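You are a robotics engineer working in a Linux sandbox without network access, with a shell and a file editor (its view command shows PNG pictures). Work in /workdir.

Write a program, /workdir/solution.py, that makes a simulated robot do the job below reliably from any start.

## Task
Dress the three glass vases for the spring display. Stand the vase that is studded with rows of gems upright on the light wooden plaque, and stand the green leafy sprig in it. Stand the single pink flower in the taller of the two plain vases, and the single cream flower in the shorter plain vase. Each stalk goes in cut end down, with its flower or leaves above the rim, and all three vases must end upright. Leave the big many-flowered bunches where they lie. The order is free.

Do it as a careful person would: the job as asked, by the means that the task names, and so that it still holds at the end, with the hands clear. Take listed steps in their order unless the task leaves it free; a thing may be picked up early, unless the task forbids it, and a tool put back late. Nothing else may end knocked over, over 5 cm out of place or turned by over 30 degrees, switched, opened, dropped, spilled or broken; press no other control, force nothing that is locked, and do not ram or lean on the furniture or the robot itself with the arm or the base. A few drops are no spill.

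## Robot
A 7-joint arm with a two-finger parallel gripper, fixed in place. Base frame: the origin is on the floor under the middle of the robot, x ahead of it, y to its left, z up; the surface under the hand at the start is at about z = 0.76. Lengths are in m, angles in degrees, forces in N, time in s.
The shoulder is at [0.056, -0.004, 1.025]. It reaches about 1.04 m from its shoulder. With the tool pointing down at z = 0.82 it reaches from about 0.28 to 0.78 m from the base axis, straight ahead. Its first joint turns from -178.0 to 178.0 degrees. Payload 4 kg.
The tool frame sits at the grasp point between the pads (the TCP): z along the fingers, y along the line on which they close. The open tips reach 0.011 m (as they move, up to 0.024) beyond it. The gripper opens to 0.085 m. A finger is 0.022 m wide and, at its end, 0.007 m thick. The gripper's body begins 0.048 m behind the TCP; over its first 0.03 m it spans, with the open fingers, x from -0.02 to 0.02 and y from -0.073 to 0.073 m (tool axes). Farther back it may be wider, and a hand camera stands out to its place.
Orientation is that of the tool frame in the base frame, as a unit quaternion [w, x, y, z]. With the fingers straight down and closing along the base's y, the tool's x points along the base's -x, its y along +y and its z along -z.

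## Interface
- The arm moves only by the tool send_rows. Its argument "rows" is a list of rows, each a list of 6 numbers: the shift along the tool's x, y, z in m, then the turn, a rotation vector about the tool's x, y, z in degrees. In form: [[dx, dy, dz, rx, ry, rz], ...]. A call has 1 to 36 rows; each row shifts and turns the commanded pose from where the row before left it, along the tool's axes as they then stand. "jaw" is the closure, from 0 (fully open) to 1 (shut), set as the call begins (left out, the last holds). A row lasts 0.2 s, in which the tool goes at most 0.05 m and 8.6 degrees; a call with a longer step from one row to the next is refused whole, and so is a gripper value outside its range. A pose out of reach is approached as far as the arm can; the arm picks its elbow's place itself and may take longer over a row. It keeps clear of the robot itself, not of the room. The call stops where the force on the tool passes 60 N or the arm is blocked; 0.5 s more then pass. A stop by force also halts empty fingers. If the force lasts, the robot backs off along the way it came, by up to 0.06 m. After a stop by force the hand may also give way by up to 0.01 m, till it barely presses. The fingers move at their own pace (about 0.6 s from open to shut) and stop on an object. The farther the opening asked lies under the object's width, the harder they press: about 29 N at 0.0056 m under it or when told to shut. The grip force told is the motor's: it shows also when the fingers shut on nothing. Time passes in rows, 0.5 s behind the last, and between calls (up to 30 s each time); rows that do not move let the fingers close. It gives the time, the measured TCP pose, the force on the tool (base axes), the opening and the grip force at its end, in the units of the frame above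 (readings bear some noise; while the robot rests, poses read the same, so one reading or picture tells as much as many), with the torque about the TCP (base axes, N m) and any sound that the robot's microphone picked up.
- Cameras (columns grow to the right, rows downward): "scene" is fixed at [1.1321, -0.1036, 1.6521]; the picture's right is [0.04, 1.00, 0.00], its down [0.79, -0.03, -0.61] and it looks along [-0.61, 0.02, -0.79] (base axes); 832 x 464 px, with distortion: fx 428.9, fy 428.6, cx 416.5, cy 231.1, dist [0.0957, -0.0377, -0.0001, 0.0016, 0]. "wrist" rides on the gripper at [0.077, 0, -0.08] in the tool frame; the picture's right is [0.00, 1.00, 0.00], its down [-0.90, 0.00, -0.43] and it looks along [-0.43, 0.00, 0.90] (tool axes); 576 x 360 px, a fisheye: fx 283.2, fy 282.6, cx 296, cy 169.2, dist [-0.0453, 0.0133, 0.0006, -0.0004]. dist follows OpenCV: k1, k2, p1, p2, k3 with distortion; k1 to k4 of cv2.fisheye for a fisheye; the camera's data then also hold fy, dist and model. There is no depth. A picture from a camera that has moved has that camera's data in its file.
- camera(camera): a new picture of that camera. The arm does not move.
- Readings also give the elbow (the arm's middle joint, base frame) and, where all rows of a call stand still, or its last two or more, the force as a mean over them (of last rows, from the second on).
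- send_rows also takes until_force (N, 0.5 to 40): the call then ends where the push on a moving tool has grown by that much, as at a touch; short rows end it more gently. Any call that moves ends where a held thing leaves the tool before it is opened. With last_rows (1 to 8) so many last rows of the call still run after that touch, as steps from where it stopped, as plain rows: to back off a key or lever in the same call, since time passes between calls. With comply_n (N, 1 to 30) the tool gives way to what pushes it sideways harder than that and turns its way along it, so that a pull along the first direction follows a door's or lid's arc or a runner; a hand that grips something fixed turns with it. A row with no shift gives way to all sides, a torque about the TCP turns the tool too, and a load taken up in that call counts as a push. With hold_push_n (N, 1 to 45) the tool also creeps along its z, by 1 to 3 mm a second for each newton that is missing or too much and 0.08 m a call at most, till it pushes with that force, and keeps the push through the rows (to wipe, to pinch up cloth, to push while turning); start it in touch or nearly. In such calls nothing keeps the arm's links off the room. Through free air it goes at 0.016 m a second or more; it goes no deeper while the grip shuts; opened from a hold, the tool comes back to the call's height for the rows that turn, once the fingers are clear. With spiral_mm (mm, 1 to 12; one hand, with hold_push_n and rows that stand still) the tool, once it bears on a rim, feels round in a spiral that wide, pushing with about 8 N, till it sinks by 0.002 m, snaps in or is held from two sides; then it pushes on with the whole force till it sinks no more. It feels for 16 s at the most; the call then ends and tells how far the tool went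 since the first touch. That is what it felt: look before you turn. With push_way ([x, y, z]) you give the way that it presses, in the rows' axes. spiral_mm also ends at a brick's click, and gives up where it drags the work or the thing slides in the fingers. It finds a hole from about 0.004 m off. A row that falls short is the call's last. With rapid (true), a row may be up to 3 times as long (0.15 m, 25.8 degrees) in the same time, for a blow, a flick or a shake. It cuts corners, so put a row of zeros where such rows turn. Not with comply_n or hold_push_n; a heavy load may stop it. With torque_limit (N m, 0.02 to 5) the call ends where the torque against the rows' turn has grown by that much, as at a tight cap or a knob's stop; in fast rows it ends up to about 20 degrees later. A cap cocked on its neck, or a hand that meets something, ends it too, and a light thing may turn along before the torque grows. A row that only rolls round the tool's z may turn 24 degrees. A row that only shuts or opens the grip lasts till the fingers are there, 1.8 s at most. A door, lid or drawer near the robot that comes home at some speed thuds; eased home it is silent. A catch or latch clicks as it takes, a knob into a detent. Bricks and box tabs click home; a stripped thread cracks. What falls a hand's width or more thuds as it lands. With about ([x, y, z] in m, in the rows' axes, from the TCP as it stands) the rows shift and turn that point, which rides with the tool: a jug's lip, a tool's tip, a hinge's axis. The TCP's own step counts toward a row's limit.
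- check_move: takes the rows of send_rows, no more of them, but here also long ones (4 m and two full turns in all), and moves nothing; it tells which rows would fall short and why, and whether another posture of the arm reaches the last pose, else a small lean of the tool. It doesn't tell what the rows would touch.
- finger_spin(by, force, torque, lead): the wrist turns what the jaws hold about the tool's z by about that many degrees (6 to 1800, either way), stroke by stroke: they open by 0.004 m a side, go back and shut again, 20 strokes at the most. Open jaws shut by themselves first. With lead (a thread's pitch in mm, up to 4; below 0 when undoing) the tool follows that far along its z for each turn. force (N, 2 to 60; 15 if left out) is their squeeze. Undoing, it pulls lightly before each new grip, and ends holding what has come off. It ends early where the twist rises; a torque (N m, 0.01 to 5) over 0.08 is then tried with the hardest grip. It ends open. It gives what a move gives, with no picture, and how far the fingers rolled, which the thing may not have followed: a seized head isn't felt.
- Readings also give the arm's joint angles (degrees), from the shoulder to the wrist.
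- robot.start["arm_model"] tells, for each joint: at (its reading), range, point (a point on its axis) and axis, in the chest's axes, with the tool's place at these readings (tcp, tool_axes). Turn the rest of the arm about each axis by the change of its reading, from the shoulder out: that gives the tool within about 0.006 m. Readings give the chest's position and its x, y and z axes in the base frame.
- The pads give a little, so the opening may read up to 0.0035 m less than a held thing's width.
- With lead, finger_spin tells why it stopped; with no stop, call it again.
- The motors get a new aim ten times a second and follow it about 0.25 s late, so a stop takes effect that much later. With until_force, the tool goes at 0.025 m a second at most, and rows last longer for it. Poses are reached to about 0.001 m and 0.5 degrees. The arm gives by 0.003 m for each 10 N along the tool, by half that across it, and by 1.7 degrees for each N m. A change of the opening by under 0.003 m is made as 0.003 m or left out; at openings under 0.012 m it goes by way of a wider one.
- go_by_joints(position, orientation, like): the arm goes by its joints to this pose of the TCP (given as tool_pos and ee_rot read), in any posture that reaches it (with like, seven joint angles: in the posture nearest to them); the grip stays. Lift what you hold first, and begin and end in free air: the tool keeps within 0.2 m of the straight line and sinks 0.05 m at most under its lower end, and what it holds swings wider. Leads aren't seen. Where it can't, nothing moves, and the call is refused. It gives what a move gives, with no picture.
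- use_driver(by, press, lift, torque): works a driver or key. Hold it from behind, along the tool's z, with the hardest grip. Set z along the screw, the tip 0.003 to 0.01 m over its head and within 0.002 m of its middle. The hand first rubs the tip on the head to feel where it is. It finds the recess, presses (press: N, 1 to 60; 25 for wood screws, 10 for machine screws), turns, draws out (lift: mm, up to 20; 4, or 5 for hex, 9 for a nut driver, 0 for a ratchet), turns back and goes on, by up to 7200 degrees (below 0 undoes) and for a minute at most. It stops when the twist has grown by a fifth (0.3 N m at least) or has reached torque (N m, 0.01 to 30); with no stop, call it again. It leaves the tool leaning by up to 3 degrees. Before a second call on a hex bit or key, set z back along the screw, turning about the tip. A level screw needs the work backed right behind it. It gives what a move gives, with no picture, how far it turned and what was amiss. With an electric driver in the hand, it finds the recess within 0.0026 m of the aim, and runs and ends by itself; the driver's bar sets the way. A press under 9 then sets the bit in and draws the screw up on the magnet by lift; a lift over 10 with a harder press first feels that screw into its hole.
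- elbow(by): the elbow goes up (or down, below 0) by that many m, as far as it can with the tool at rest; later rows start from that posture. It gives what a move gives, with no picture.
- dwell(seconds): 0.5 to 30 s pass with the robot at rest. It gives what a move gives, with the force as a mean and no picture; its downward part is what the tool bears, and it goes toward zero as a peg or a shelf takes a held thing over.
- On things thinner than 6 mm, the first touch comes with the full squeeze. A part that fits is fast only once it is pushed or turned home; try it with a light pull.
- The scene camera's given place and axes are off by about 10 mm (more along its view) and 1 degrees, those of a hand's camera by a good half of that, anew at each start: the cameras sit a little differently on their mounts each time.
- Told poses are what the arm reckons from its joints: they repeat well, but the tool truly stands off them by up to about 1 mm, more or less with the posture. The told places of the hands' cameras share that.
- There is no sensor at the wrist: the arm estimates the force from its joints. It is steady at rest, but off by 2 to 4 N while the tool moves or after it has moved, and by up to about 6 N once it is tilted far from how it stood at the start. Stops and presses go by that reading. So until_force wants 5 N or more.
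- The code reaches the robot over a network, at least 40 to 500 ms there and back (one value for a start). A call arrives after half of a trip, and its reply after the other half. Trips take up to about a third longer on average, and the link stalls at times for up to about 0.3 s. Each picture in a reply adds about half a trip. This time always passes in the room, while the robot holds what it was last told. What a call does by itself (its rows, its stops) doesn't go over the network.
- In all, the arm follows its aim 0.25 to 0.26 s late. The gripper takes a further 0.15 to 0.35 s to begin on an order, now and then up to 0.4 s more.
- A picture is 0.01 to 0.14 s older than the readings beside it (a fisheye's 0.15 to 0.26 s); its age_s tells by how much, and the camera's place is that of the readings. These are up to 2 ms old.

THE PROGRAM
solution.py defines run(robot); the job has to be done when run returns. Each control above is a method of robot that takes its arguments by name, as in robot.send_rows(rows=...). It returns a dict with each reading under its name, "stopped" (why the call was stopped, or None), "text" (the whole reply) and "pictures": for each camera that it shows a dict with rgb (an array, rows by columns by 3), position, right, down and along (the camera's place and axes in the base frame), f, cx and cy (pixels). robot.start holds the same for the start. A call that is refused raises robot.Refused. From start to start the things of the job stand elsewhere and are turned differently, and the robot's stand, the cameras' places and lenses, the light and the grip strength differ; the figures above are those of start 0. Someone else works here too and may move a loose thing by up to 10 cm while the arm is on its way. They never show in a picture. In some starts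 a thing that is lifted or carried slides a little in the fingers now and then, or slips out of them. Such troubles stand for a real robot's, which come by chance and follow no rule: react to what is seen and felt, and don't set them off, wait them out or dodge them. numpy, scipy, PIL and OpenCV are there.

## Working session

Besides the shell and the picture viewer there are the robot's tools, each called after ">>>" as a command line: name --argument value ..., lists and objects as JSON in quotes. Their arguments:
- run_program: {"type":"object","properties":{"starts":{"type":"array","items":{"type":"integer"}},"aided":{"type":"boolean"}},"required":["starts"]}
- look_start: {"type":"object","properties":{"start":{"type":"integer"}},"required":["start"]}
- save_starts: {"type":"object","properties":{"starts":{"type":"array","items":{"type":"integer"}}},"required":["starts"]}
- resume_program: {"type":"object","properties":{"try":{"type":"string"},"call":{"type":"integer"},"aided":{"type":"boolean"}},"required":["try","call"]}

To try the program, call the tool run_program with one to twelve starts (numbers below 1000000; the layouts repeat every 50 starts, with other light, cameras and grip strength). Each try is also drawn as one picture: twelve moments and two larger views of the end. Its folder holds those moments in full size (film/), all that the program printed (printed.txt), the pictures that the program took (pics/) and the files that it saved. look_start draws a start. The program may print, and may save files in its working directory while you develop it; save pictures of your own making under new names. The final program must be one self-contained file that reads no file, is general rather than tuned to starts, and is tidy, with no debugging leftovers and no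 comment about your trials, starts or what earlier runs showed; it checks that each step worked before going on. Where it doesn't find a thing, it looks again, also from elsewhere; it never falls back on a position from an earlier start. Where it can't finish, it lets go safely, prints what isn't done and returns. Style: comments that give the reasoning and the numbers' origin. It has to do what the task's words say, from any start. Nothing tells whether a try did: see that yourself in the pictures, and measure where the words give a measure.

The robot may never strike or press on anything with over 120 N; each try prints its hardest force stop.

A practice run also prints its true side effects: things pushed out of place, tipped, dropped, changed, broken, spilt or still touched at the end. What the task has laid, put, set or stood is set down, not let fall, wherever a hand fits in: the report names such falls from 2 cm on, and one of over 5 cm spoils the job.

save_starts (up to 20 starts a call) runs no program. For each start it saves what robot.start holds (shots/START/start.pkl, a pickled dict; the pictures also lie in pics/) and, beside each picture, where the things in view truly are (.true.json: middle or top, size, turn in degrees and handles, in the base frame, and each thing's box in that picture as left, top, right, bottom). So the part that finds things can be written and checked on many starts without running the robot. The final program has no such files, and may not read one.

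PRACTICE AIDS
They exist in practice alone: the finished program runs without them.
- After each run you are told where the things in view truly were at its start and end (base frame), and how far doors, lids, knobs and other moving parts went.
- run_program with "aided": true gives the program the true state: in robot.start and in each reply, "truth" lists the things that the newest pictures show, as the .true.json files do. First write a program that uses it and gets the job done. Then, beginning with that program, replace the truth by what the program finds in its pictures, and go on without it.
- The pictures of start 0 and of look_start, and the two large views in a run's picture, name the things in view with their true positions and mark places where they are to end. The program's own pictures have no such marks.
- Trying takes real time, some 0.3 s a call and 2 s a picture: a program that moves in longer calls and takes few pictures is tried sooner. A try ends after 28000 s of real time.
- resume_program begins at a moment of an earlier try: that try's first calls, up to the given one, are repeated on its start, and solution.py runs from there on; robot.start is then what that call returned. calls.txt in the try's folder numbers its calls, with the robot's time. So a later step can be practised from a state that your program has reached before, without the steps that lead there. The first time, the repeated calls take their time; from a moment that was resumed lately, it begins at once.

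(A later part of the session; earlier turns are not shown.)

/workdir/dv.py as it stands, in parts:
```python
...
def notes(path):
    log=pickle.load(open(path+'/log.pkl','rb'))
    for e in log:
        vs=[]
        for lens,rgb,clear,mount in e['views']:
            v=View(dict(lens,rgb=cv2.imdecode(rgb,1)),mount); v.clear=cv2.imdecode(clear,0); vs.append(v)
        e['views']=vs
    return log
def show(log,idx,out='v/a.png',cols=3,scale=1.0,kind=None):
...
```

```bash
cd /workdir && cat parts/60_job.py dev_tail.py dv.py mm.py mont.py tab.py
```

```text
# ---------------------------------------------------------------- the job

HOME_OF = {"pink": "tall", "cream": "short", "sprig": "gem"}


class Job:
    def __init__(self, robot):
        self.arm = Arm(robot)
        scene = View(robot.start["pictures"]["scene"], np.zeros(6))
        # The scene camera is aimed at the work, so its axis tells on which side that lies.
        self.centre = 0.55 * heading(bearing(scene.hit(np.array([[0.0, 0.0, 1.0]]), TABLE)[0]))
        self.vases, self.stems, self.plaque, self.gem_side = {}, {}, None, 0.0

    # -- looking

    def posts(self, but=None):
        """The vases, and what stands in them, as upright cylinders to keep clear of."""
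        if not self.vases:
            return []
        posts = []
        for name, vase in self.vases.items():
            if name != but:
                posts.append((*vase.rim[:2], 0.045, vase.rim[2] + 0.003))
                if vase.stem is not None:
                    posts.append((*vase.stem[:2], 0.075, TABLE + 0.37))
        return posts

    def rise(self, z=TABLE + 0.32):
        """Straight up into free air; far out the arm has to come in as it rises."""
        arm = self.arm
        if arm.p[2] < z - 0.01:
            wrist = arm.p - 0.31 * arm.R[:, 2] - arm.kin.points[1]
            far = np.hypot(*wrist[:2]) - np.sqrt(max(0.71**2 - (wrist[2] + z - arm.p[2])**2, 0.01))
            arm.line(at_height(arm.p, z) - max(far, 0) * heading(bearing(wrist)))

    def look(self, target, offsets):
        """A wrist picture of the target from the easiest of these offsets, or None."""
        arm = self.arm
        options = [option for offset in offsets for option in arm.eye_options(target, offset)]
        choices = arm.choose(options, self.posts(), CLUTTER + 0.03 if self.vases else TABLE + 0.27, 0.03)
        if not choices:
            return None
        arm.travel(choices, self.posts())
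        return arm.view("wrist")

    def look_round(self, target, bearings, out, up):
        """Pictures of the target from about these bearings, `out` away and `up` above it."""
        views = [self.look(target, [far * out * heading(b + d) + far * up * UP for d in (0, -20, 20) for far in (1, 1.3)])
                 for b in bearings]
        return [view for view in views if view is not None]

    def survey(self, shift=0.0):
        """Pictures of the whole work from two arcs. The hand is turned differently at each
        stop, which is what lets calibrate() tell the camera's shift from its tilt."""
        arm, views = self.arm, []
        self.rise(TABLE + 0.42)
        for swing, radius, height, lean, twist in (
                (-50, 0.50, 0.42, 30, -20), (-25, 0.47, 0.45, 25, 30), (0, 0.50, 0.42, 35, -30), (25, 0.47, 0.45, 25, 30),
                (50, 0.50, 0.42, 30, -20), (40, 0.72, 0.46, 35, 15), (20, 0.76, 0.46, 40, -20), (0, 0.78, 0.48, 35, 20),
                (-20, 0.76, 0.46, 40, -20), (-42, 0.72, 0.44, 30, 15)):
            way = min(bearing(self.centre) + swing + shift, 85)       # farther left is the mast
            pose = (at_height(radius * heading(way), TABLE + height), hand_axes(way + twist, lean))
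            choices = arm.choose([(0.0, [pose])], self.posts(), CLUTTER)
            if choices:
                arm.travel(choices, self.posts())
                views.append(arm.view("wrist"))
                if swing == 50:
                    views.append(arm.view("scene"))
        return views

    def name_vases(self, views):
        """Find the three vases, look at each from the side, and tell them apart."""
        found = []
        for guess in find_vases(views, self.centre, 0.55, TABLE + np.arange(0.17, 0.245, 0.008), 6):
            if len(found) == 3:
                break
            if np.hypot(*guess.rim[:2]) > 1.1:
                continue
            inward = bearing(-guess.rim)
            sides = (-60, 0, 60) if np.hypot(*guess.rim[:2]) > 0.6 else (100, 180, 260)
            close = self.look_round(at_height(guess.rim, TABLE + 0.1), [inward + side for side in sides], 0.24, 0.29)
            if len(close) > 1:
                vase = fit_rim(close, guess.rim, 0.008)
                gems = gem_rows(close, vase)
                note("vase", np.round(vase.rim, 4), round(guess.score, 2), round(vase.score, 2), len(close), np.round(gems, 3), views=close)
                if vase.score > 0.3:
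                    found.append((vase, *gems))
        if len(found) < 3:
            raise Setback("not all three vases were found")
        found.sort(key=lambda entry: -entry[1])
        short, tall = sorted((entry[0] for entry in found[1:]), key=lambda vase: vase.rim[2])
        self.vases, self.gem_side = {"gem": found[0][0], "short": short, "tall": tall}, found[0][2]

    def check_vase(self, name, views, reach=0.13):
        """Find a vase anew in these pictures; returns how far it has moved."""
        vase = self.vases[name]
        others = [other.rim for other in self.vases.values() if other is not vase]
        seen = [v for v in find_vases(views, vase.rim, reach, [vase.rim[2]], 3) if all(gap(v.rim, o) > 0.05 for o in others)]
        note("check", name, [(np.round(v.rim, 3), round(v.score, 2)) for v in seen[:2]], views=views)
        if not seen or seen[0].score < 0.25:
            raise Setback(f"the {name} vase is not to be seen")
        moved, vase.rim = gap(seen[0].rim, vase.rim), seen[0].rim
        return moved

    # -- the gem vase

    def move_gem_vase(self):
        arm, vase = self.arm, self.vases["gem"]
        options = []
        for side in np.arange(0, 360, 15.0):
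            if abs((side - self.gem_side + 180) % 360 - 180) < 85:
                continue
            for facing in (side + 90, side - 90):
                R, wall = hand_axes(facing), RIM_RADIUS * heading(side) - 0.008 * UP
                onto = at_height(self.plaque, vase.rim[2] + 0.03)
                options.append((0.0, [(p + wall, R) for p in (vase.rim + 0.12 * UP, vase.rim, onto, onto + 0.1 * UP)]))
        arm.jaw(0.036)
        poses = arm.travel(arm.choose(options, self.posts("gem"), TABLE + 0.1), self.posts())
        R, wall = poses[1][1], poses[1][0] - vase.rim
        if self.check_vase("gem", [arm.view("wrist"), arm.view("scene")]) > 0.015:
            raise Setback("the gem vase has been moved")
        arm.glide(vase.rim + wall + 0.045 * UP, R)
        if self.check_vase("gem", [arm.view("wrist"), arm.view("scene")]) > 0.006:
            raise Setback("the gem vase has been moved")
        arm.glide(vase.rim + wall, R, 0.03, until_force=10)
        empty = arm.force[2]
        arm.jaw(0.012)
        arm.jaw(0.0)
        note("pinched", arm.width, arm.force, views=[arm.view("wrist")])
        arm.holding = True
        arm.glide(vase.rim + wall + 0.028 * UP, R, 0.04)
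        note("lifted", arm.width, arm.force, views=[arm.view("wrist"), arm.view("scene")])
        arm.glide(at_height(self.plaque + wall, arm.p[2]), R, 0.08)
        views = [arm.view("wrist"), arm.view("scene")]
        note("over", arm.width, arm.force, find_plaque(views, self.plaque, 0.12), views=views)
        stopped = arm.line(at_height(arm.p, vase.rim[2] + wall[2] + PLAQUE[2] - 0.006), R, 0.006, until_force=7)
        note("down", stopped, arm.p[2] - (vase.rim[2] + wall[2] + PLAQUE[2]), arm.force)
        arm.holding = False
        arm.jaw(0.03)
        vase.rim = at_height(self.plaque, vase.rim[2] + PLAQUE[2])
        arm.glide(arm.p + 0.12 * UP, R, 0.1)
        self.check_vase("gem", [arm.view("wrist"), arm.view("scene")])

    # -- the stems

    def locate_stem(self, kind):
        stem = self.stems[kind]
        middle, way = stem.at(0.15)
        views = self.look_round(middle, [bearing(way) + side for side in (100, 260)], 0.11, 0.32)
        found = [s for s in find_stems(views + [self.arm.view("scene")], middle, 0.2) if s.kind == kind]
        note("located", kind, [(np.round(s.stalk[[0, -1]], 3).tolist(), s.length, round(s.score, 2), {k: round(float(v), 2) for k, v in s.info.items()}) for s in found], views=views)
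        if not found:
            raise Setback(f"the {kind} stem is not where it was")
        self.stems[kind] = found[0]
        return found[0]

    def pick_stem(self, kind):
        arm = self.arm
        arm.jaw(0.085)
        stem = self.locate_stem(kind)
        grip, way = stem.at(stem.length - (0.022 if kind == "sprig" else 0.038))
        options = []
        for lean, roll in itertools.product((-15, -10, -5, 0, 5, 10, 15, 20), (0, -10, 10, -20, 20)):
            if lean < (-15 if kind == "sprig" else 0):
                continue
            R = turn(way, roll) @ hand_axes(bearing(way), lean)
            p = grip - 0.005 * R[:, 2]
            lowest = min((p + R @ [x, y, 0.024])[2] for x in (-0.011, 0.011) for y in (-0.015, 0.015))
            p = p - R[:, 2] * max(TABLE + 0.002 - lowest, 0) / -R[2, 2]
            hover = p + 0.13 * UP - max(np.hypot(*p[:2]) - 0.72, 0) * 0.5 * heading(bearing(p))
            options.append((abs(lean) / 15 + abs(roll) / 10, [(hover, R), (p - 0.045 * R[:, 2], R), (p, R)]))
        poses = arm.travel(arm.choose(options, self.posts(), TABLE - 0.02), self.posts())
        for pose in poses[1:]:
            view = arm.view("wrist")
            note("shows", stalk_shows(view, stem), views=[view])
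            if not stalk_shows(view, stem):
                raise Setback(f"the {kind} stem has been moved")
            if pose is poses[1]:
                arm.glide(*pose, jaw=0.55)
            else:
                arm.glide(*pose, 0.03, until_force=12)
        arm.jaw(0.0)
        note("gripped", arm.width, arm.force, np.round(arm.q), views=[arm.view("wrist"), arm.view("scene")])
        if not 0.002 < arm.width < 0.016:
            raise Setback("the fingers did not get the stalk")
        # The pads centre the stalk and turn it into their plane.
        held = (stem.stalk - grip) @ arm.R @ turn(UP, np.degrees(np.arctan2(*(way @ arm.R)[1::-1])))
        held += (grip - arm.p) @ arm.R * [1, 0, 1]
        head = held[-1] + (0.06 if kind == "sprig" else 0.03) * unit(held[-1] - held[-10])
        arm.load = np.vstack([np.column_stack([held[::15], np.full(len(held[::15]), 0.012)]), [*head, 0.06]])
        arm.holding = True
        arm.glide(*poses[1], 0.06)
        arm.glide(*poses[0], 0.1)
        note("lifted", arm.width, views=[arm.view("wrist"), arm.view("scene")])
        self.rise()
        return held

    def stand_stem(self, kind, held):
        arm, name = self.arm, HOME_OF[kind]
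        vase = self.vases[name]
        floor = TABLE + VASE_FLOOR + (PLAQUE[2] if name == "gem" else 0)
        tip, chord = held[0], unit(held[np.abs(held[:, 0]).argmin()] - held[0])
        own = np.column_stack([chord, unit(np.cross(UP, chord)), np.cross(chord, unit(np.cross(UP, chord)))])
        options = []
        for facing in np.arange(0, 360, 15.0):
            stands = unit((vase.rim[2] - floor) * UP + 0.022 * heading(facing))
            side = unit(np.cross(heading(facing), stands))
            R = np.column_stack([stands, side, np.cross(stands, side)]) @ own.T
            over, home = vase.rim + 0.05 * UP - R @ tip, at_height(vase.rim, floor) - 0.008 * heading(facing) - R @ tip
            options.append((0.0, [(over, R), (home, R), (home - 0.09 * heading(facing) + 0.02 * UP, R)]))
        load, arm.load = arm.load, arm.load[-1:]
        choices = arm.choose(options, self.posts(name), CLUTTER)
        arm.load = load
        (over, R), (home, _), (away, _) = arm.travel(choices, self.posts())
        note("over", arm.width, np.round(arm.q), np.round(arm.p + arm.R @ tip, 3), views=[arm.view("wrist"), arm.view("scene")], held=held)
        stopped = arm.line(home + 0.02 * UP, R, 0.025, until_force=8)
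        note("in", stopped, np.round(arm.p - home, 4), arm.force)
        stopped = arm.line(home - 0.004 * UP, R, 0.007, until_force=6)
        note("home", stopped, np.round(arm.p - home, 4), arm.force, views=[arm.view("wrist"), arm.view("scene")])
        arm.holding, arm.load = False, NO_LOAD
        arm.jaw(0.05)
        arm.glide(away, R, 0.06)
        vase.stem = vase.rim + 0.06 * heading(bearing(R[:, 2]))
        note("away", views=[arm.view("wrist"), arm.view("scene")])
        arm.line(away - 0.05 * heading(bearing(R[:, 2])) + 0.16 * UP, R)

    def run(self):
        views = self.survey()
        note("calibrated", calibrate(views, self.centre), np.round(self.arm.mounts["wrist"], 4), views=views)
        self.plaque, _, fit = find_plaque(views, self.centre, 0.45)
        stems = find_stems(views, self.centre, 0.65)
        note("found", self.plaque, fit, [(s.kind, s.length, round(s.score, 2), round(float(s.info["pink"]), 2)) for s in stems])
        self.stems = {stem.kind: stem for stem in reversed(stems)}
        self.name_vases(views)
        self.move_gem_vase()
        for kind in sorted(HOME_OF, key=lambda kind: -np.hypot(*self.vases[HOME_OF[kind]].rim[:2])):
            self.stand_stem(kind, self.pick_stem(kind))


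def run(robot):
    Job(robot).run()
import pickle,traceback,sys
_run=run
class _Tap:
    def __init__(s,r): s.r=r; s.start=r.start; s.Refused=r.Refused; s.truth={}; s.clock=0; s.n=0; s.take(r.start)
    def take(s,x):
        for t in x.get('truth',[]):
            n=t['name']
            if n=='magnolia stem': n='pink' if t['size'][0]<0.097 else 'cream'
            n={'medium vase':'short vase','green sprig':'sprig'}.get(n,n)
            if n in('pink','cream','sprig','jewelled vase','wooden plaque','tall vase','short vase'):
                s.truth[n]=(t.get('centre',t.get('top')),t.get('yaw'),t.get('tilt'))
        s.clock=x.get('clock',s.clock)
    def __getattr__(s,n):
        f=getattr(s.r,n)
        def g(**k):
            x=f(**k); s.n+=1; s.take(x)
            if x.get('stopped') or x.get('sound') or 'thud' in x['text']: _out('   call',s.n,n,'stopped:',x.get('stopped'),[l for l in x['text'].split('\n') if 'sound' in l or 'thud' in l])
            return x
        return g
_log=[];_last={}
_f=open('notes.txt','w')
def _out(*a): print(*a,file=_f,flush=True)
def note(*words,views=(),**extra):
    ch={k:v for k,v in _tap.truth.items() if _last.get(k)!=v}; _last.update(ch)
    _out(len(_log),'[%d %.0fs]'%(_tap.n,_tap.clock),*words,*(['  TRUTH',ch] if ch else []))
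    a=_job.arm
    _log.append(dict(words=words,truth=dict(_tap.truth),p=a.p,R=a.R,q=a.q,width=a.width,extra=extra,
        views=[({k:x for k,x in v.lens.items() if k!='rgb'},cv2.imencode('.png',v.rgb)[1],cv2.imencode('.png',v.clear)[1],v.mount) for v in views]))
def run(robot):
    global _tap,_job
    _tap=_Tap(robot); _job=Job(_tap)
    try: _job.run()
    except Exception:
        _out(traceback.format_exc()); print('CRASH',traceback.format_exc()[-300:])
    finally: pickle.dump(_log,open('log.pkl','wb'))
from lib import *
import pickle,glob,json,time
from mm import mm
def rpose(r):
    w,x,y,z=r['ee_rot']; return np.array(r['tool_pos']),Rotation.from_quat([x,y,z,w]).as_matrix()
def survey(path,cal=True):
    log=pickle.load(open(path+'/log.pkl','rb')); mw,ms=np.zeros(6),np.zeros(6); views=[]; truth={}
    for c,r,x in log:
        for t in x['truth']:
            n=t['name']
            if n=='magnolia stem': n='pink' if t['size'][0]<0.097 else 'cream'
            if n=='medium vase': n='short vase'
            truth.setdefault(n,t)
        if c=='start': continue
        v=View(x['pictures'][c],mw if c=='wrist' else ms); p,R=rpose(r)
        if c=='wrist':
            for b in finger_boxes(r['gripper_width']): v.hide(p+b@R.T)
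        views.append(v)
    sv=[v for v in views if not v.fisheye][0]; centre=sv.hit(np.array([[0,0,1.]]),TABLE)[0]; centre=0.55*heading(bearing(centre))
    if cal:
        import os
        if os.path.exists(path+'/mount.npy'): m=np.load(path+'/mount.npy'); mw[:]=m[:6]; ms[:]=m[6:]
    return views,truth,centre
RUNS=['runs/005_start2']+sorted(glob.glob('runs/006_*'),key=lambda p:int(p.split('start')[1]))
def notes(path):
    log=pickle.load(open(path+'/log.pkl','rb'))
    for e in log:
        vs=[]
        for lens,rgb,clear,mount in e['views']:
            v=View(dict(lens,rgb=cv2.imdecode(rgb,1)),mount); v.clear=cv2.imdecode(clear,0); vs.append(v)
        e['views']=vs
    return log
def show(log,idx,out='v/a.png',cols=3,scale=1.0,kind=None):
    ims=[]
    for i in idx:
        for v in log[i]['views']:
            if kind and (kind=='w')!=v.fisheye: continue
            im=v.rgb[:,:,::-1].copy()
            if not v.fisheye and not kind: im=cv2.resize(im,(645,360),interpolation=cv2.INTER_AREA)
            cv2.putText(im,'%d %s'%(i,log[i]['words'][0]),(5,20),0,0.6,(0,255,255),2); ims.append(im)
    mm(ims,out,cols,scale)
import sys,cv2,numpy as np
def mm(ims,out,cols=2,scale=1.0):
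    ims=[cv2.imread(i) if isinstance(i,str) else i for i in ims]
    ims=[cv2.resize(i,None,fx=scale,fy=scale,interpolation=cv2.INTER_CUBIC if scale>1 else cv2.INTER_AREA) for i in ims]
    ims=[cv2.cvtColor(i,cv2.COLOR_GRAY2BGR) if i.ndim==2 else i for i in ims]
    h=max(i.shape[0] for i in ims); w=max(i.shape[1] for i in ims)
    ims=[cv2.copyMakeBorder(i,0,h-i.shape[0],0,w-i.shape[1],0) for i in ims]
    while len(ims)%cols: ims.append(np.zeros_like(ims[0]))
    cv2.imwrite(out,np.vstack([np.hstack(ims[i:i+cols]) for i in range(0,len(ims),cols)]))
if __name__=='__main__':
    mm(sys.argv[4:],sys.argv[1],int(sys.argv[2]),float(sys.argv[3]))
import pickle,sys,cv2,numpy as np
def load(s): return pickle.load(open(f'shots/{s}/start.pkl','rb'))
if __name__=='__main__':
    cam=sys.argv[1]; out=sys.argv[2]; ss=[int(a) for a in sys.argv[3:]]
    ims=[]
    for s in ss:
        d=load(s); p=d[cam] if cam in d else d['pictures'][cam]
        im=p['rgb'][:,:,::-1].copy(); cv2.putText(im,str(s),(10,30),0,1,(0,255,255),2); ims.append(im)
    while len(ims)%2: ims.append(np.zeros_like(ims[0]))
    cv2.imwrite(out,np.vstack([np.hstack(ims[i:i+2]) for i in range(0,len(ims),2)]))
import json,sys,glob,pickle,collections,numpy as np
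rows=collections.defaultdict(list)
ss=sorted(int(p.split('/')[1]) for p in glob.glob('shots/*'))
for s in ss:
    seen=set()
    for cam in ('scene','wrist'):
        for t in json.load(open(f'shots/{s}/pics/000_{cam}.true.json'))['things']:
            p=t.get('centre',t.get('top'))
            k=(t['name'],tuple(p))
            if k in seen: continue
            seen.add(k)
            rows[t['name']].append((s,p,t.get('size'),t.get('yaw'),t.get('tilt'),t.get('foot_top_z')))
for n,r in rows.items():
    print(n,len(r))
    if n in sys.argv[1:]:
        for a in r: print('  ',*a)
```

```bash
cd /workdir && ls runs runs/007_start0 runs/007_start0/film && cat runs/007_start0/notes.txt && python3 tab.py "tall vase" "medium vase" "short vase" "jewelled vase" | head -140
```

```text
runs:
003_start0
004_start0
005_start2
006_start0
006_start10
006_start11
006_start14
006_start21
006_start24
006_start3
006_start30
006_start33
006_start4
006_start8
007_start0

runs/007_start0:
calls.txt
film
film.png
log.pkl
notes.txt
pics
printed.txt
solution.py

runs/007_start0/film:
00_0s.png
01_21s.png
02_42s.png
03_77s.png
04_100s.png
05_118s.png
06_133s.png
07_151s.png
08_170s.png
09_193s.png
10_225s.png
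11_233s.png
0 [28 54s] calibrated [758, 330] [ 0.0111 -0.0008 -0.0029  0.0094 -0.0024 -0.0034]   TRUTH {'jewelled vase': ([0.344, 0.109, 0.852], 21.0, 0), 'wooden plaque': ([0.49, -0.026, 0.767], 70.0, 0), 'cream': ([0.483, 0.293, 0.781], 88.0, 83), 'pink': ([0.505, -0.353, 0.787], -163.0, 83), 'tall vase': ([0.842, -0.155, 0.777], 62.0, None), 'sprig': ([0.3, -0.42, 0.781], -90.0, 0), 'short vase': ([0.859, -0.003, 0.777], 160.0, None)}
1 [28 54s] found [ 0.48986208 -0.02709326  0.774     ] 0.706121563911438 [('sprig', 0.212, 0.14, -0.0), ('pink', 0.278, 0.14, 0.0), ('cream', 0.278, 0.13, -0.04), ('sprig', 0.21, 0.14, -0.01)]
2 [36 82s] vase [ 0.8579 -0.0026  0.9478] 0.51 0.59 3 [2.40e-02 1.74e+02]   TRUTH {'tall vase': ([0.842, -0.155, 0.873], 62.0, 0), 'short vase': ([0.859, -0.003, 0.856], 160.0, 0)}
3 [44 96s] vase [ 0.8414 -0.1551  0.9827] 0.47 0.54 3 [1.90e-02 1.56e+02]
4 [51 113s] vase [0.3454 0.1114 0.9463] 0.35 0.63 2 [6.80e-02 1.11e+02]   TRUTH {'tall vase': ([0.842, -0.155, 0.777], 62.0, None), 'short vase': ([0.859, -0.003, 0.777], 160.0, None)}
5 [55 118s] check gem [(array([0.347, 0.107, 0.946]), 0.5), (array([ 0.296, -0.021,  0.946]), 0.27)]
6 [58 120s] check gem [(array([0.347, 0.107, 0.946]), 0.5), (array([ 0.299, -0.022,  0.946]), 0.33)]
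7 [62 127s] pinched 0.0048 [-0.7 -0.5  0.8]   TRUTH {'jewelled vase': ([0.345, 0.108, 0.853], 22.0, 1)}
8 [65 129s] lifted 0.0048 [ 1.1  0.5 -3.8]   TRUTH {'jewelled vase': ([0.348, 0.107, 0.88], 21.0, 1)}
9 [68 133s] over 0.0048 [-1.2  0.5 -4.3] (array([ 0.48986208, -0.02709326,  0.774     ]), 70.0, 0.7289447784423828)   TRUTH {'jewelled vase': ([0.489, -0.028, 0.88], 22.0, 1), 'tall vase': ([0.842, -0.155, 0.873], 62.0, 0), 'short vase': ([0.859, -0.003, 0.856], 160.0, 0)}
   call 69 send_rows stopped: stopped in row 16: the force on the tool changed by as much as was asked; the commanded pose now lies on the row's line, as far along as the tool got []
10 [69 137s] down stopped in row 16: the force on the tool changed by as much as was asked; the commanded pose now lies on the row's line, as far along as the tool got -0.00033333333333351867 [ 0.3 -0.4 -1.5]   TRUTH {'jewelled vase': ([0.489, -0.027, 0.866], 22.0, 0)}
11 [73 141s] check gem [(array([ 0.492, -0.028,  0.96 ]), 0.53), (array([ 0.357, -0.083,  0.96 ]), 0.29)]
12 [80 151s] located cream [([[0.322, 0.272, 0.763], [0.596, 0.3, 0.797]], 0.276, 0.17, {'thick': 0.38, 'petals': 0.81, 'leaves': 0.0, 'pink': -0.05, 'bunch': 0.38})]   TRUTH {'tall vase': ([0.842, -0.155, 0.777], 62.0, None), 'short vase': ([0.859, -0.003, 0.777], 160.0, None)}
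13 [83 159s] shows True   TRUTH {'short vase': ([0.859, -0.003, 0.856], 160.0, 0)}
14 [85 161s] shows True
15 [89 166s] gripped 0.004 [-1.1  0.1  1.2] [ 33.  51.   5.  75.  -5.  54. -22.]   TRUTH {'cream': ([0.483, 0.291, 0.781], 89.0, 83)}
16 [93 170s] lifted 0.004   TRUTH {'cream': ([0.484, 0.293, 0.91], 89.0, 83)}
17 [98 178s] over 0.004 [ 24.  50.  20.  38.  55.  59. -77.] [ 0.859 -0.002  0.997]   TRUTH {'cream': ([0.876, -0.016, 1.159], 4.0, 7), 'tall vase': ([0.842, -0.155, 0.873], 62.0, 0)}
18 [100 188s] in None [-0.001   0.0003  0.0197] [ 0.2 -1.6  0.3]   TRUTH {'cream': ([0.869, -0.011, 0.957], 4.0, 7)}
19 [103 192s] home None [ 0.0005 -0.0012  0.0016] [ 0.5 -0.6  5. ]   TRUTH {'cream': ([0.87, -0.012, 0.939], 4.0, 7)}
20 [108 199s] away   TRUTH {'cream': ([0.879, -0.022, 0.929], 7.0, 22)}
21 [117 212s] located pink [([[0.344, -0.355, 0.765], [0.618, -0.355, 0.801]], 0.274, 0.18, {'thick': 0.32, 'petals': 0.91, 'leaves': 0.0, 'pink': 0.06, 'bunch': 0.67})]   TRUTH {'tall vase': ([0.842, -0.155, 0.777], 62.0, None), 'short vase': ([0.859, -0.003, 0.777], 160.0, None)}
22 [120 220s] shows True   TRUTH {'tall vase': ([0.842, -0.155, 0.873], 62.0, 0)}
23 [122 222s] shows True
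24 [126 227s] gripped 0.0028 [-0.7  0.5  2.3] [-37.  57.  -6.  61.   5.  62.  31.]   TRUTH {'pink': ([0.505, -0.353, 0.788], -164.0, 83)}
25 [130 231s] lifted 0.0028   TRUTH {'pink': ([0.505, -0.352, 0.918], -162.0, 83)}
Traceback (most recent call last):
  File "solution.py", line 1065, in run
    try: _job.run()
         ~~~~~~~~^^
  File "solution.py", line 1027, in run
    self.stand_stem(kind, self.pick_stem(kind))
    ~~~~~~~~~~~~~~~^^^^^^^^^^^^^^^^^^^^^^^^^^^^
  File "solution.py", line 1004, in stand_stem
    (over, R), (home, _), (away, _) = arm.travel(choices, self.posts())
                                      ~~~~~~~~~~^^^^^^^^^^^^^^^^^^^^^^^
  File "solution.py", line 776, in travel
    raise Setback("found no clear way there")
<run_path>.Setback: found no clear way there

jewelled vase 40
   0 [0.344, 0.109, 0.852] [0.088, 0.088, 0.185] 21.0 0 [0.76, 0.945]
   1 [0.47, 0.02, 0.852] [0.088, 0.088, 0.185] -105.0 0 [0.76, 0.945]
   2 [0.228, 0.364, 0.852] [0.088, 0.088, 0.185] -173.0 0 [0.76, 0.945]
   3 [0.382, 0.07, 0.852] [0.088, 0.088, 0.185] 150.0 0 [0.76, 0.945]
   4 [0.206, 0.346, 0.852] [0.088, 0.088, 0.185] 81.0 0 [0.76, 0.945]
   5 [0.357, 0.005, 0.852] [0.088, 0.088, 0.185] -121.0 0 [0.76, 0.945]
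   6 [0.314, 0.26, 0.852] [0.088, 0.088, 0.185] -119.0 0 [0.76, 0.945]
   7 [0.224, 0.257, 0.852] [0.088, 0.088, 0.185] -43.0 0 [0.76, 0.945]
   8 [0.26, 0.332, 0.852] [0.088, 0.088, 0.185] 45.0 0 [0.76, 0.945]
   9 [0.334, 0.352, 0.852] [0.088, 0.088, 0.185] 137.0 0 [0.76, 0.945]
   10 [0.273, 0.276, 0.852] [0.088, 0.088, 0.185] -131.0 0 [0.76, 0.945]
   11 [0.34, -0.075, 0.852] [0.088, 0.088, 0.185] -9.0 0 [0.76, 0.945]
   12 [0.211, 0.301, 0.852] [0.088, 0.088, 0.185] 159.0 0 [0.76, 0.945]
   13 [0.374, 0.196, 0.852] [0.088, 0.088, 0.185] -20.0 0 [0.76, 0.945]
   14 [0.389, 0.091, 0.852] [0.088, 0.088, 0.185] -14.0 0 [0.76, 0.945]
   15 [0.452, 0.052, 0.852] [0.088, 0.088, 0.185] -12.0 0 [0.76, 0.945]
   16 [0.45, 0.033, 0.852] [0.088, 0.088, 0.185] -108.0 0 [0.76, 0.945]
   17 [0.237, 0.377, 0.852] [0.088, 0.088, 0.185] -53.0 0 [0.76, 0.945]
   18 [0.311, 0.294, 0.852] [0.088, 0.088, 0.185] -85.0 0 [0.76, 0.945]
   19 [0.396, 0.388, 0.852] [0.088, 0.088, 0.185] -171.0 0 [0.76, 0.945]
   20 [0.227, 0.297, 0.852] [0.088, 0.088, 0.185] 123.0 0 [0.76, 0.945]
   21 [0.366, 0.257, 0.852] [0.088, 0.088, 0.185] -63.0 0 [0.76, 0.945]
   22 [0.353, 0.043, 0.852] [0.088, 0.088, 0.185] -27.0 0 [0.76, 0.945]
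   23 [0.379, 0.366, 0.852] [0.088, 0.088, 0.185] -121.0 0 [0.76, 0.945]
   24 [0.351, -0.048, 0.852] [0.088, 0.088, 0.185] 134.0 0 [0.76, 0.945]
   25 [0.313, 0.029, 0.852] [0.088, 0.088, 0.185] 116.0 0 [0.76, 0.945]
   26 [0.373, 0.377, 0.852] [0.088, 0.088, 0.185] -101.0 0 [0.76, 0.945]
   27 [0.359, 0.039, 0.852] [0.088, 0.088, 0.185] 172.0 0 [0.76, 0.945]
   28 [0.358, 0.415, 0.852] [0.088, 0.088, 0.185] 65.0 0 [0.76, 0.945]
   29 [0.259, 0.241, 0.852] [0.088, 0.088, 0.185] -46.0 0 [0.76, 0.945]
   30 [0.449, -0.011, 0.852] [0.088, 0.088, 0.185] 101.0 0 [0.76, 0.945]
   31 [0.234, 0.367, 0.852] [0.088, 0.088, 0.185] -22.0 0 [0.76, 0.945]
   32 [0.245, 0.308, 0.852] [0.088, 0.088, 0.185] -168.0 0 [0.76, 0.945]
   33 [0.304, 0.264, 0.852] [0.088, 0.088, 0.185] -17.0 0 [0.76, 0.945]
   34 [0.307, 0.003, 0.852] [0.088, 0.088, 0.185] 35.0 0 [0.76, 0.945]
   35 [0.48, 0.296, 0.852] [0.088, 0.088, 0.185] 124.0 0 [0.76, 0.945]
   36 [0.526, 0.223, 0.852] [0.088, 0.088, 0.185] -94.0 0 [0.76, 0.945]
   37 [0.349, 0.371, 0.852] [0.088, 0.088, 0.185] -23.0 0 [0.76, 0.945]
   38 [0.387, 0.364, 0.852] [0.088, 0.088, 0.185] 171.0 0 [0.76, 0.945]
   39 [0.441, 0.037, 0.852] [0.088, 0.088, 0.185] -48.0 0 [0.76, 0.945]
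wooden plaque 40
magnolia stem 80
tall vase 45
   0 [0.842, -0.155, 0.777] [0.058, 0.058] 62.0 None None
   2 [0.481, 0.516, 0.777] [0.058, 0.058] 86.0 None None
   3 [0.815, -0.128, 0.777] [0.058, 0.058] -29.0 None None
   3 [0.815, -0.128, 0.873] [0.084, 0.084, 0.225] -29.0 0 [0.761, 0.986]
   4 [0.634, 0.575, 0.777] [0.058, 0.058] -149.0 None None
   5 [0.744, 0.056, 0.777] [0.058, 0.058] -128.0 None None
   6 [0.642, 0.567, 0.777] [0.058, 0.058] -10.0 None None
   6 [0.642, 0.567, 0.873] [0.084, 0.084, 0.225] -10.0 0 [0.761, 0.986]
   7 [0.497, 0.716, 0.777] [0.058, 0.058] -32.0 None None
   8 [0.788, 0.43, 0.777] [0.058, 0.058] 111.0 None None
   8 [0.788, 0.43, 0.873] [0.084, 0.084, 0.225] 111.0 0 [0.761, 0.986]
   9 [0.516, 0.497, 0.777] [0.058, 0.058] 16.0 None None
   9 [0.516, 0.497, 0.873] [0.084, 0.084, 0.225] 16.0 0 [0.761, 0.986]
   10 [0.639, 0.409, 0.873] [0.084, 0.084, 0.225] -54.0 0 [0.761, 0.986]
   11 [0.675, -0.068, 0.873] [0.084, 0.084, 0.225] -51.0 0 [0.761, 0.986]
   12 [0.523, 0.663, 0.777] [0.058, 0.058] -75.0 None None
   12 [0.523, 0.663, 0.873] [0.084, 0.084, 0.225] -75.0 0 [0.761, 0.986]
   14 [0.821, -0.15, 0.777] [0.058, 0.058] 31.0 None None
   15 [0.864, -0.221, 0.777] [0.058, 0.058] -151.0 None None
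   17 [0.643, 0.595, 0.777] [0.058, 0.058] 159.0 None None
   18 [0.531, 0.582, 0.777] [0.058, 0.058] -148.0 None None
   18 [0.531, 0.582, 0.873] [0.084, 0.084, 0.225] -148.0 0 [0.761, 0.986]
   21 [0.608, 0.538, 0.777] [0.058, 0.058] 155.0 None None
   21 [0.608, 0.538, 0.873] [0.084, 0.084, 0.225] 155.0 0 [0.761, 0.986]
   22 [0.737, -0.114, 0.777] [0.058, 0.058] -11.0 None None
   22 [0.737, -0.114, 0.873] [0.084, 0.084, 0.225] -11.0 0 [0.761, 0.986]
   23 [0.767, 0.48, 0.777] [0.058, 0.058] 106.0 None None
   24 [0.538, -0.459, 0.777] [0.058, 0.058] 7.0 None None
   24 [0.538, -0.459, 0.873] [0.084, 0.084, 0.225] 7.0 0 [0.761, 0.986]
   25 [0.783, -0.157, 0.777] [0.058, 0.058] -10.0 None None
   26 [0.564, 0.44, 0.777] [0.058, 0.058] -58.0 None None
   26 [0.564, 0.44, 0.873] [0.084, 0.084, 0.225] -58.0 0 [0.761, 0.986]
   28 [0.619, 0.522, 0.873] [0.084, 0.084, 0.225] -100.0 0 [0.761, 0.986]
   29 [0.47, 0.538, 0.777] [0.058, 0.058] -141.0 None None
   30 [0.892, -0.119, 0.777] [0.058, 0.058] 15.0 None None
   31 [0.742, 0.57, 0.777] [0.058, 0.058] 17.0 None None
   32 [0.614, 0.501, 0.777] [0.058, 0.058] 160.0 None None
   33 [0.859, 0.175, 0.873] [0.084, 0.084, 0.225] -157.0 0 [0.761, 0.986]
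   34 [0.806, -0.125, 0.777] [0.058, 0.058] -75.0 None None
   35 [0.693, 0.482, 0.777] [0.058, 0.058] 30.0 None None
   36 [0.59, 0.49, 0.777] [0.058, 0.058] 48.0 None None
   36 [0.59, 0.49, 0.873] [0.084, 0.084, 0.225] 48.0 0 [0.761, 0.986]
   37 [0.485, 0.505, 0.777] [0.058, 0.058] -3.0 None None
   38 [0.698, 0.514, 0.777] [0.058, 0.058] -32.0 None None
   39 [0.72, -0.143, 0.873] [0.084, 0.084, 0.225] 128.0 0 [0.761, 0.986]
green sprig 40
gem vase 21
tripod leg 82
table tripod 30
rhinestone pack 1
border sticker pack 1
short vase 28
   1 [0.898, -0.062, 0.777] [0.058, 0.058] 78.0 None None
   3 [0.766, 0.229, 0.777] [0.058, 0.058] 153.0 None None
   4 [0.433, 0.719, 0.777] [0.058, 0.058] 80.0 None None
   5 [0.918, -0.039, 0.777] [0.058, 0.058] -173.0 None None
   6 [0.529, 0.717, 0.777] [0.058, 0.058] -10.0 None None
   7 [0.598, 0.576, 0.777] [0.058, 0.058] 57.0 None None
   9 [0.49, 0.689, 0.777] [0.058, 0.058] -22.0 None None
   10 [0.572, 0.698, 0.777] [0.058, 0.058] -91.0 None None
   12 [0.715, 0.552, 0.777] [0.058, 0.058] -76.0 None None
   13 [0.467, 0.747, 0.777] [0.058, 0.058] -96.0 None None
   16 [0.781, -0.113, 0.777] [0.058, 0.058] 174.0 None None
   17 [0.489, 0.543, 0.777] [0.058, 0.058] -79.0 None None
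   18 [0.742, 0.478, 0.777] [0.058, 0.058] 33.0 None None
   19 [0.612, 0.467, 0.777] [0.058, 0.058] -68.0 None None
   20 [0.544, 0.478, 0.777] [0.058, 0.058] -53.0 None None
   21 [0.568, 0.714, 0.777] [0.058, 0.058] -109.0 None None
   22 [0.867, -0.125, 0.777] [0.058, 0.058] 7.0 None None
   23 [0.522, 0.548, 0.777] [0.058, 0.058] 138.0 None None
   25 [0.836, 0.167, 0.777] [0.058, 0.058] 178.0 None None
   26 [0.742, 0.486, 0.777] [0.058, 0.058] -46.0 None None
   27 [0.813, -0.033, 0.777] [0.058, 0.058] 94.0 None None
   28 [0.542, 0.694, 0.777] [0.058, 0.058] -34.0 None None
   31 [0.484, 0.657, 0.777] [0.058, 0.058] 173.0 None None
   35 [0.599, 0.592, 0.777] [0.058, 0.058] -64.0 None None
   36 [0.494, 0.646, 0.777] [0.058, 0.058] -62.0 None None
   37 [0.684, 0.52, 0.777] [0.058, 0.058] 141.0 None None
   38 [0.5, 0.718, 0.777] [0.058, 0.058] 87.0 None None
   39 [0.812, 0.137, 0.777] [0.058, 0.058] -174.0 None None
polishing cloth 7
medium vase 9
   7 [0.598, 0.576, 0.856] [0.084, 0.084, 0.19] 57.0 0 [0.761, 0.951]
   8 [0.482, 0.521, 0.856] [0.084, 0.084, 0.19] -134.0 0 [0.761, 0.951]
   14 [0.74, 0.139, 0.856] [0.084, 0.084, 0.19] -46.0 0 [0.761, 0.951]
   15 [0.785, 0.111, 0.856] [0.084, 0.084, 0.19] -6.0 0 [0.761, 0.951]
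   17 [0.489, 0.543, 0.856] [0.084, 0.084, 0.19] -79.0 0 [0.761, 0.951]
   20 [0.544, 0.478, 0.856] [0.084, 0.084, 0.19] -53.0 0 [0.761, 0.951]
   30 [0.756, 0.112, 0.856] [0.084, 0.084, 0.19] -90.0 0 [0.761, 0.951]
   31 [0.484, 0.657, 0.856] [0.084, 0.084, 0.19] 173.0 0 [0.761, 0.951]
   33 [0.678, 0.148, 0.856] [0.084, 0.084, 0.19] 154.0 0 [0.761, 0.951]
```

View /workdir/runs/007_start0/film.png

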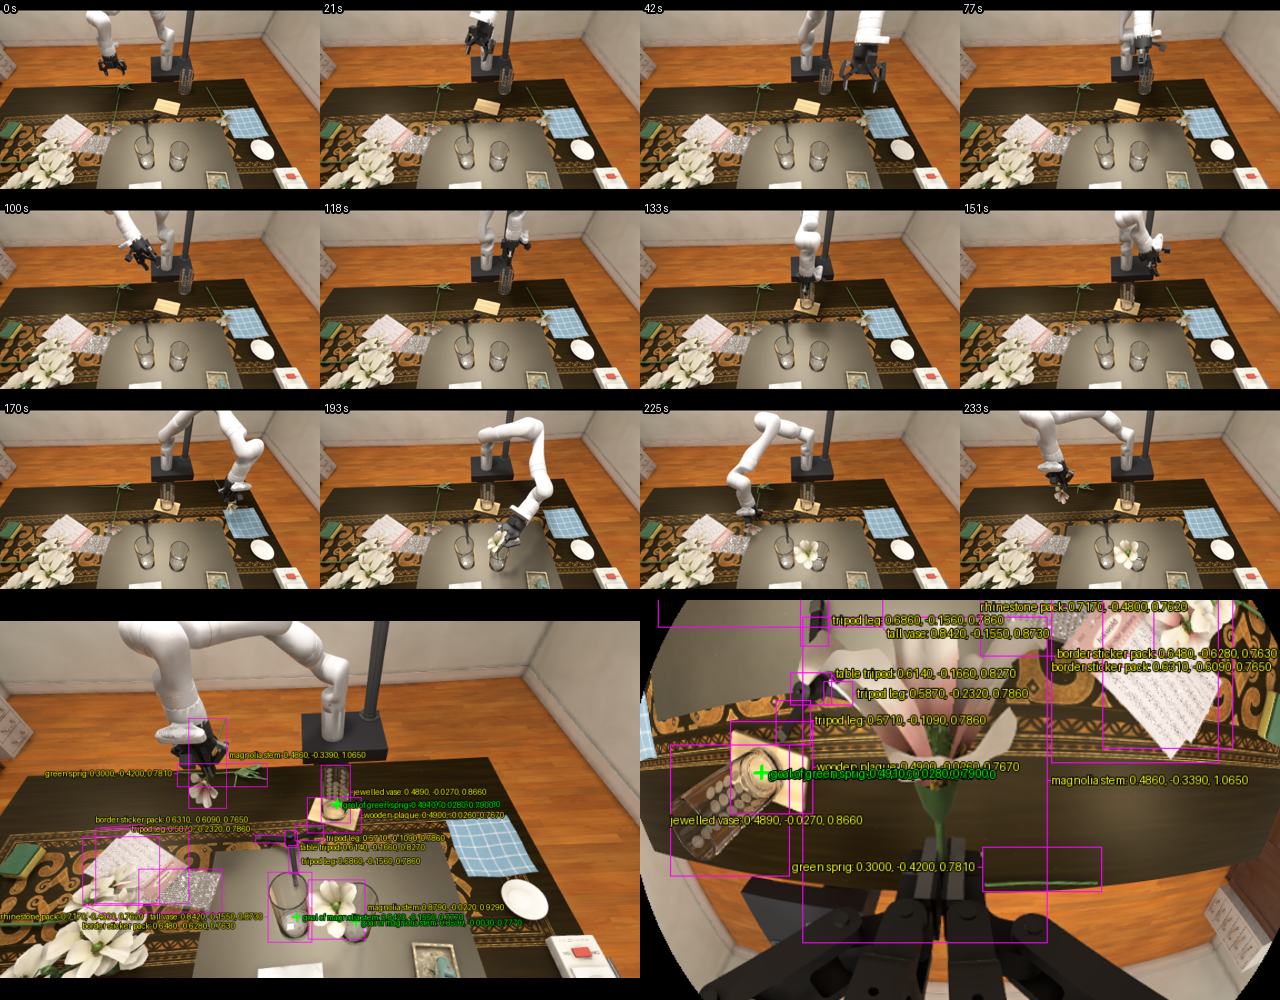

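```bash
cd /workdir && cat > t8.py <<'E'
from dv import *
log=notes('runs/007_start0')
show(log,[15,16,17,19,20,25],'v/a.png',cols=4,scale=0.8)
E
python3 t8.py
```

```text
(no output)
```

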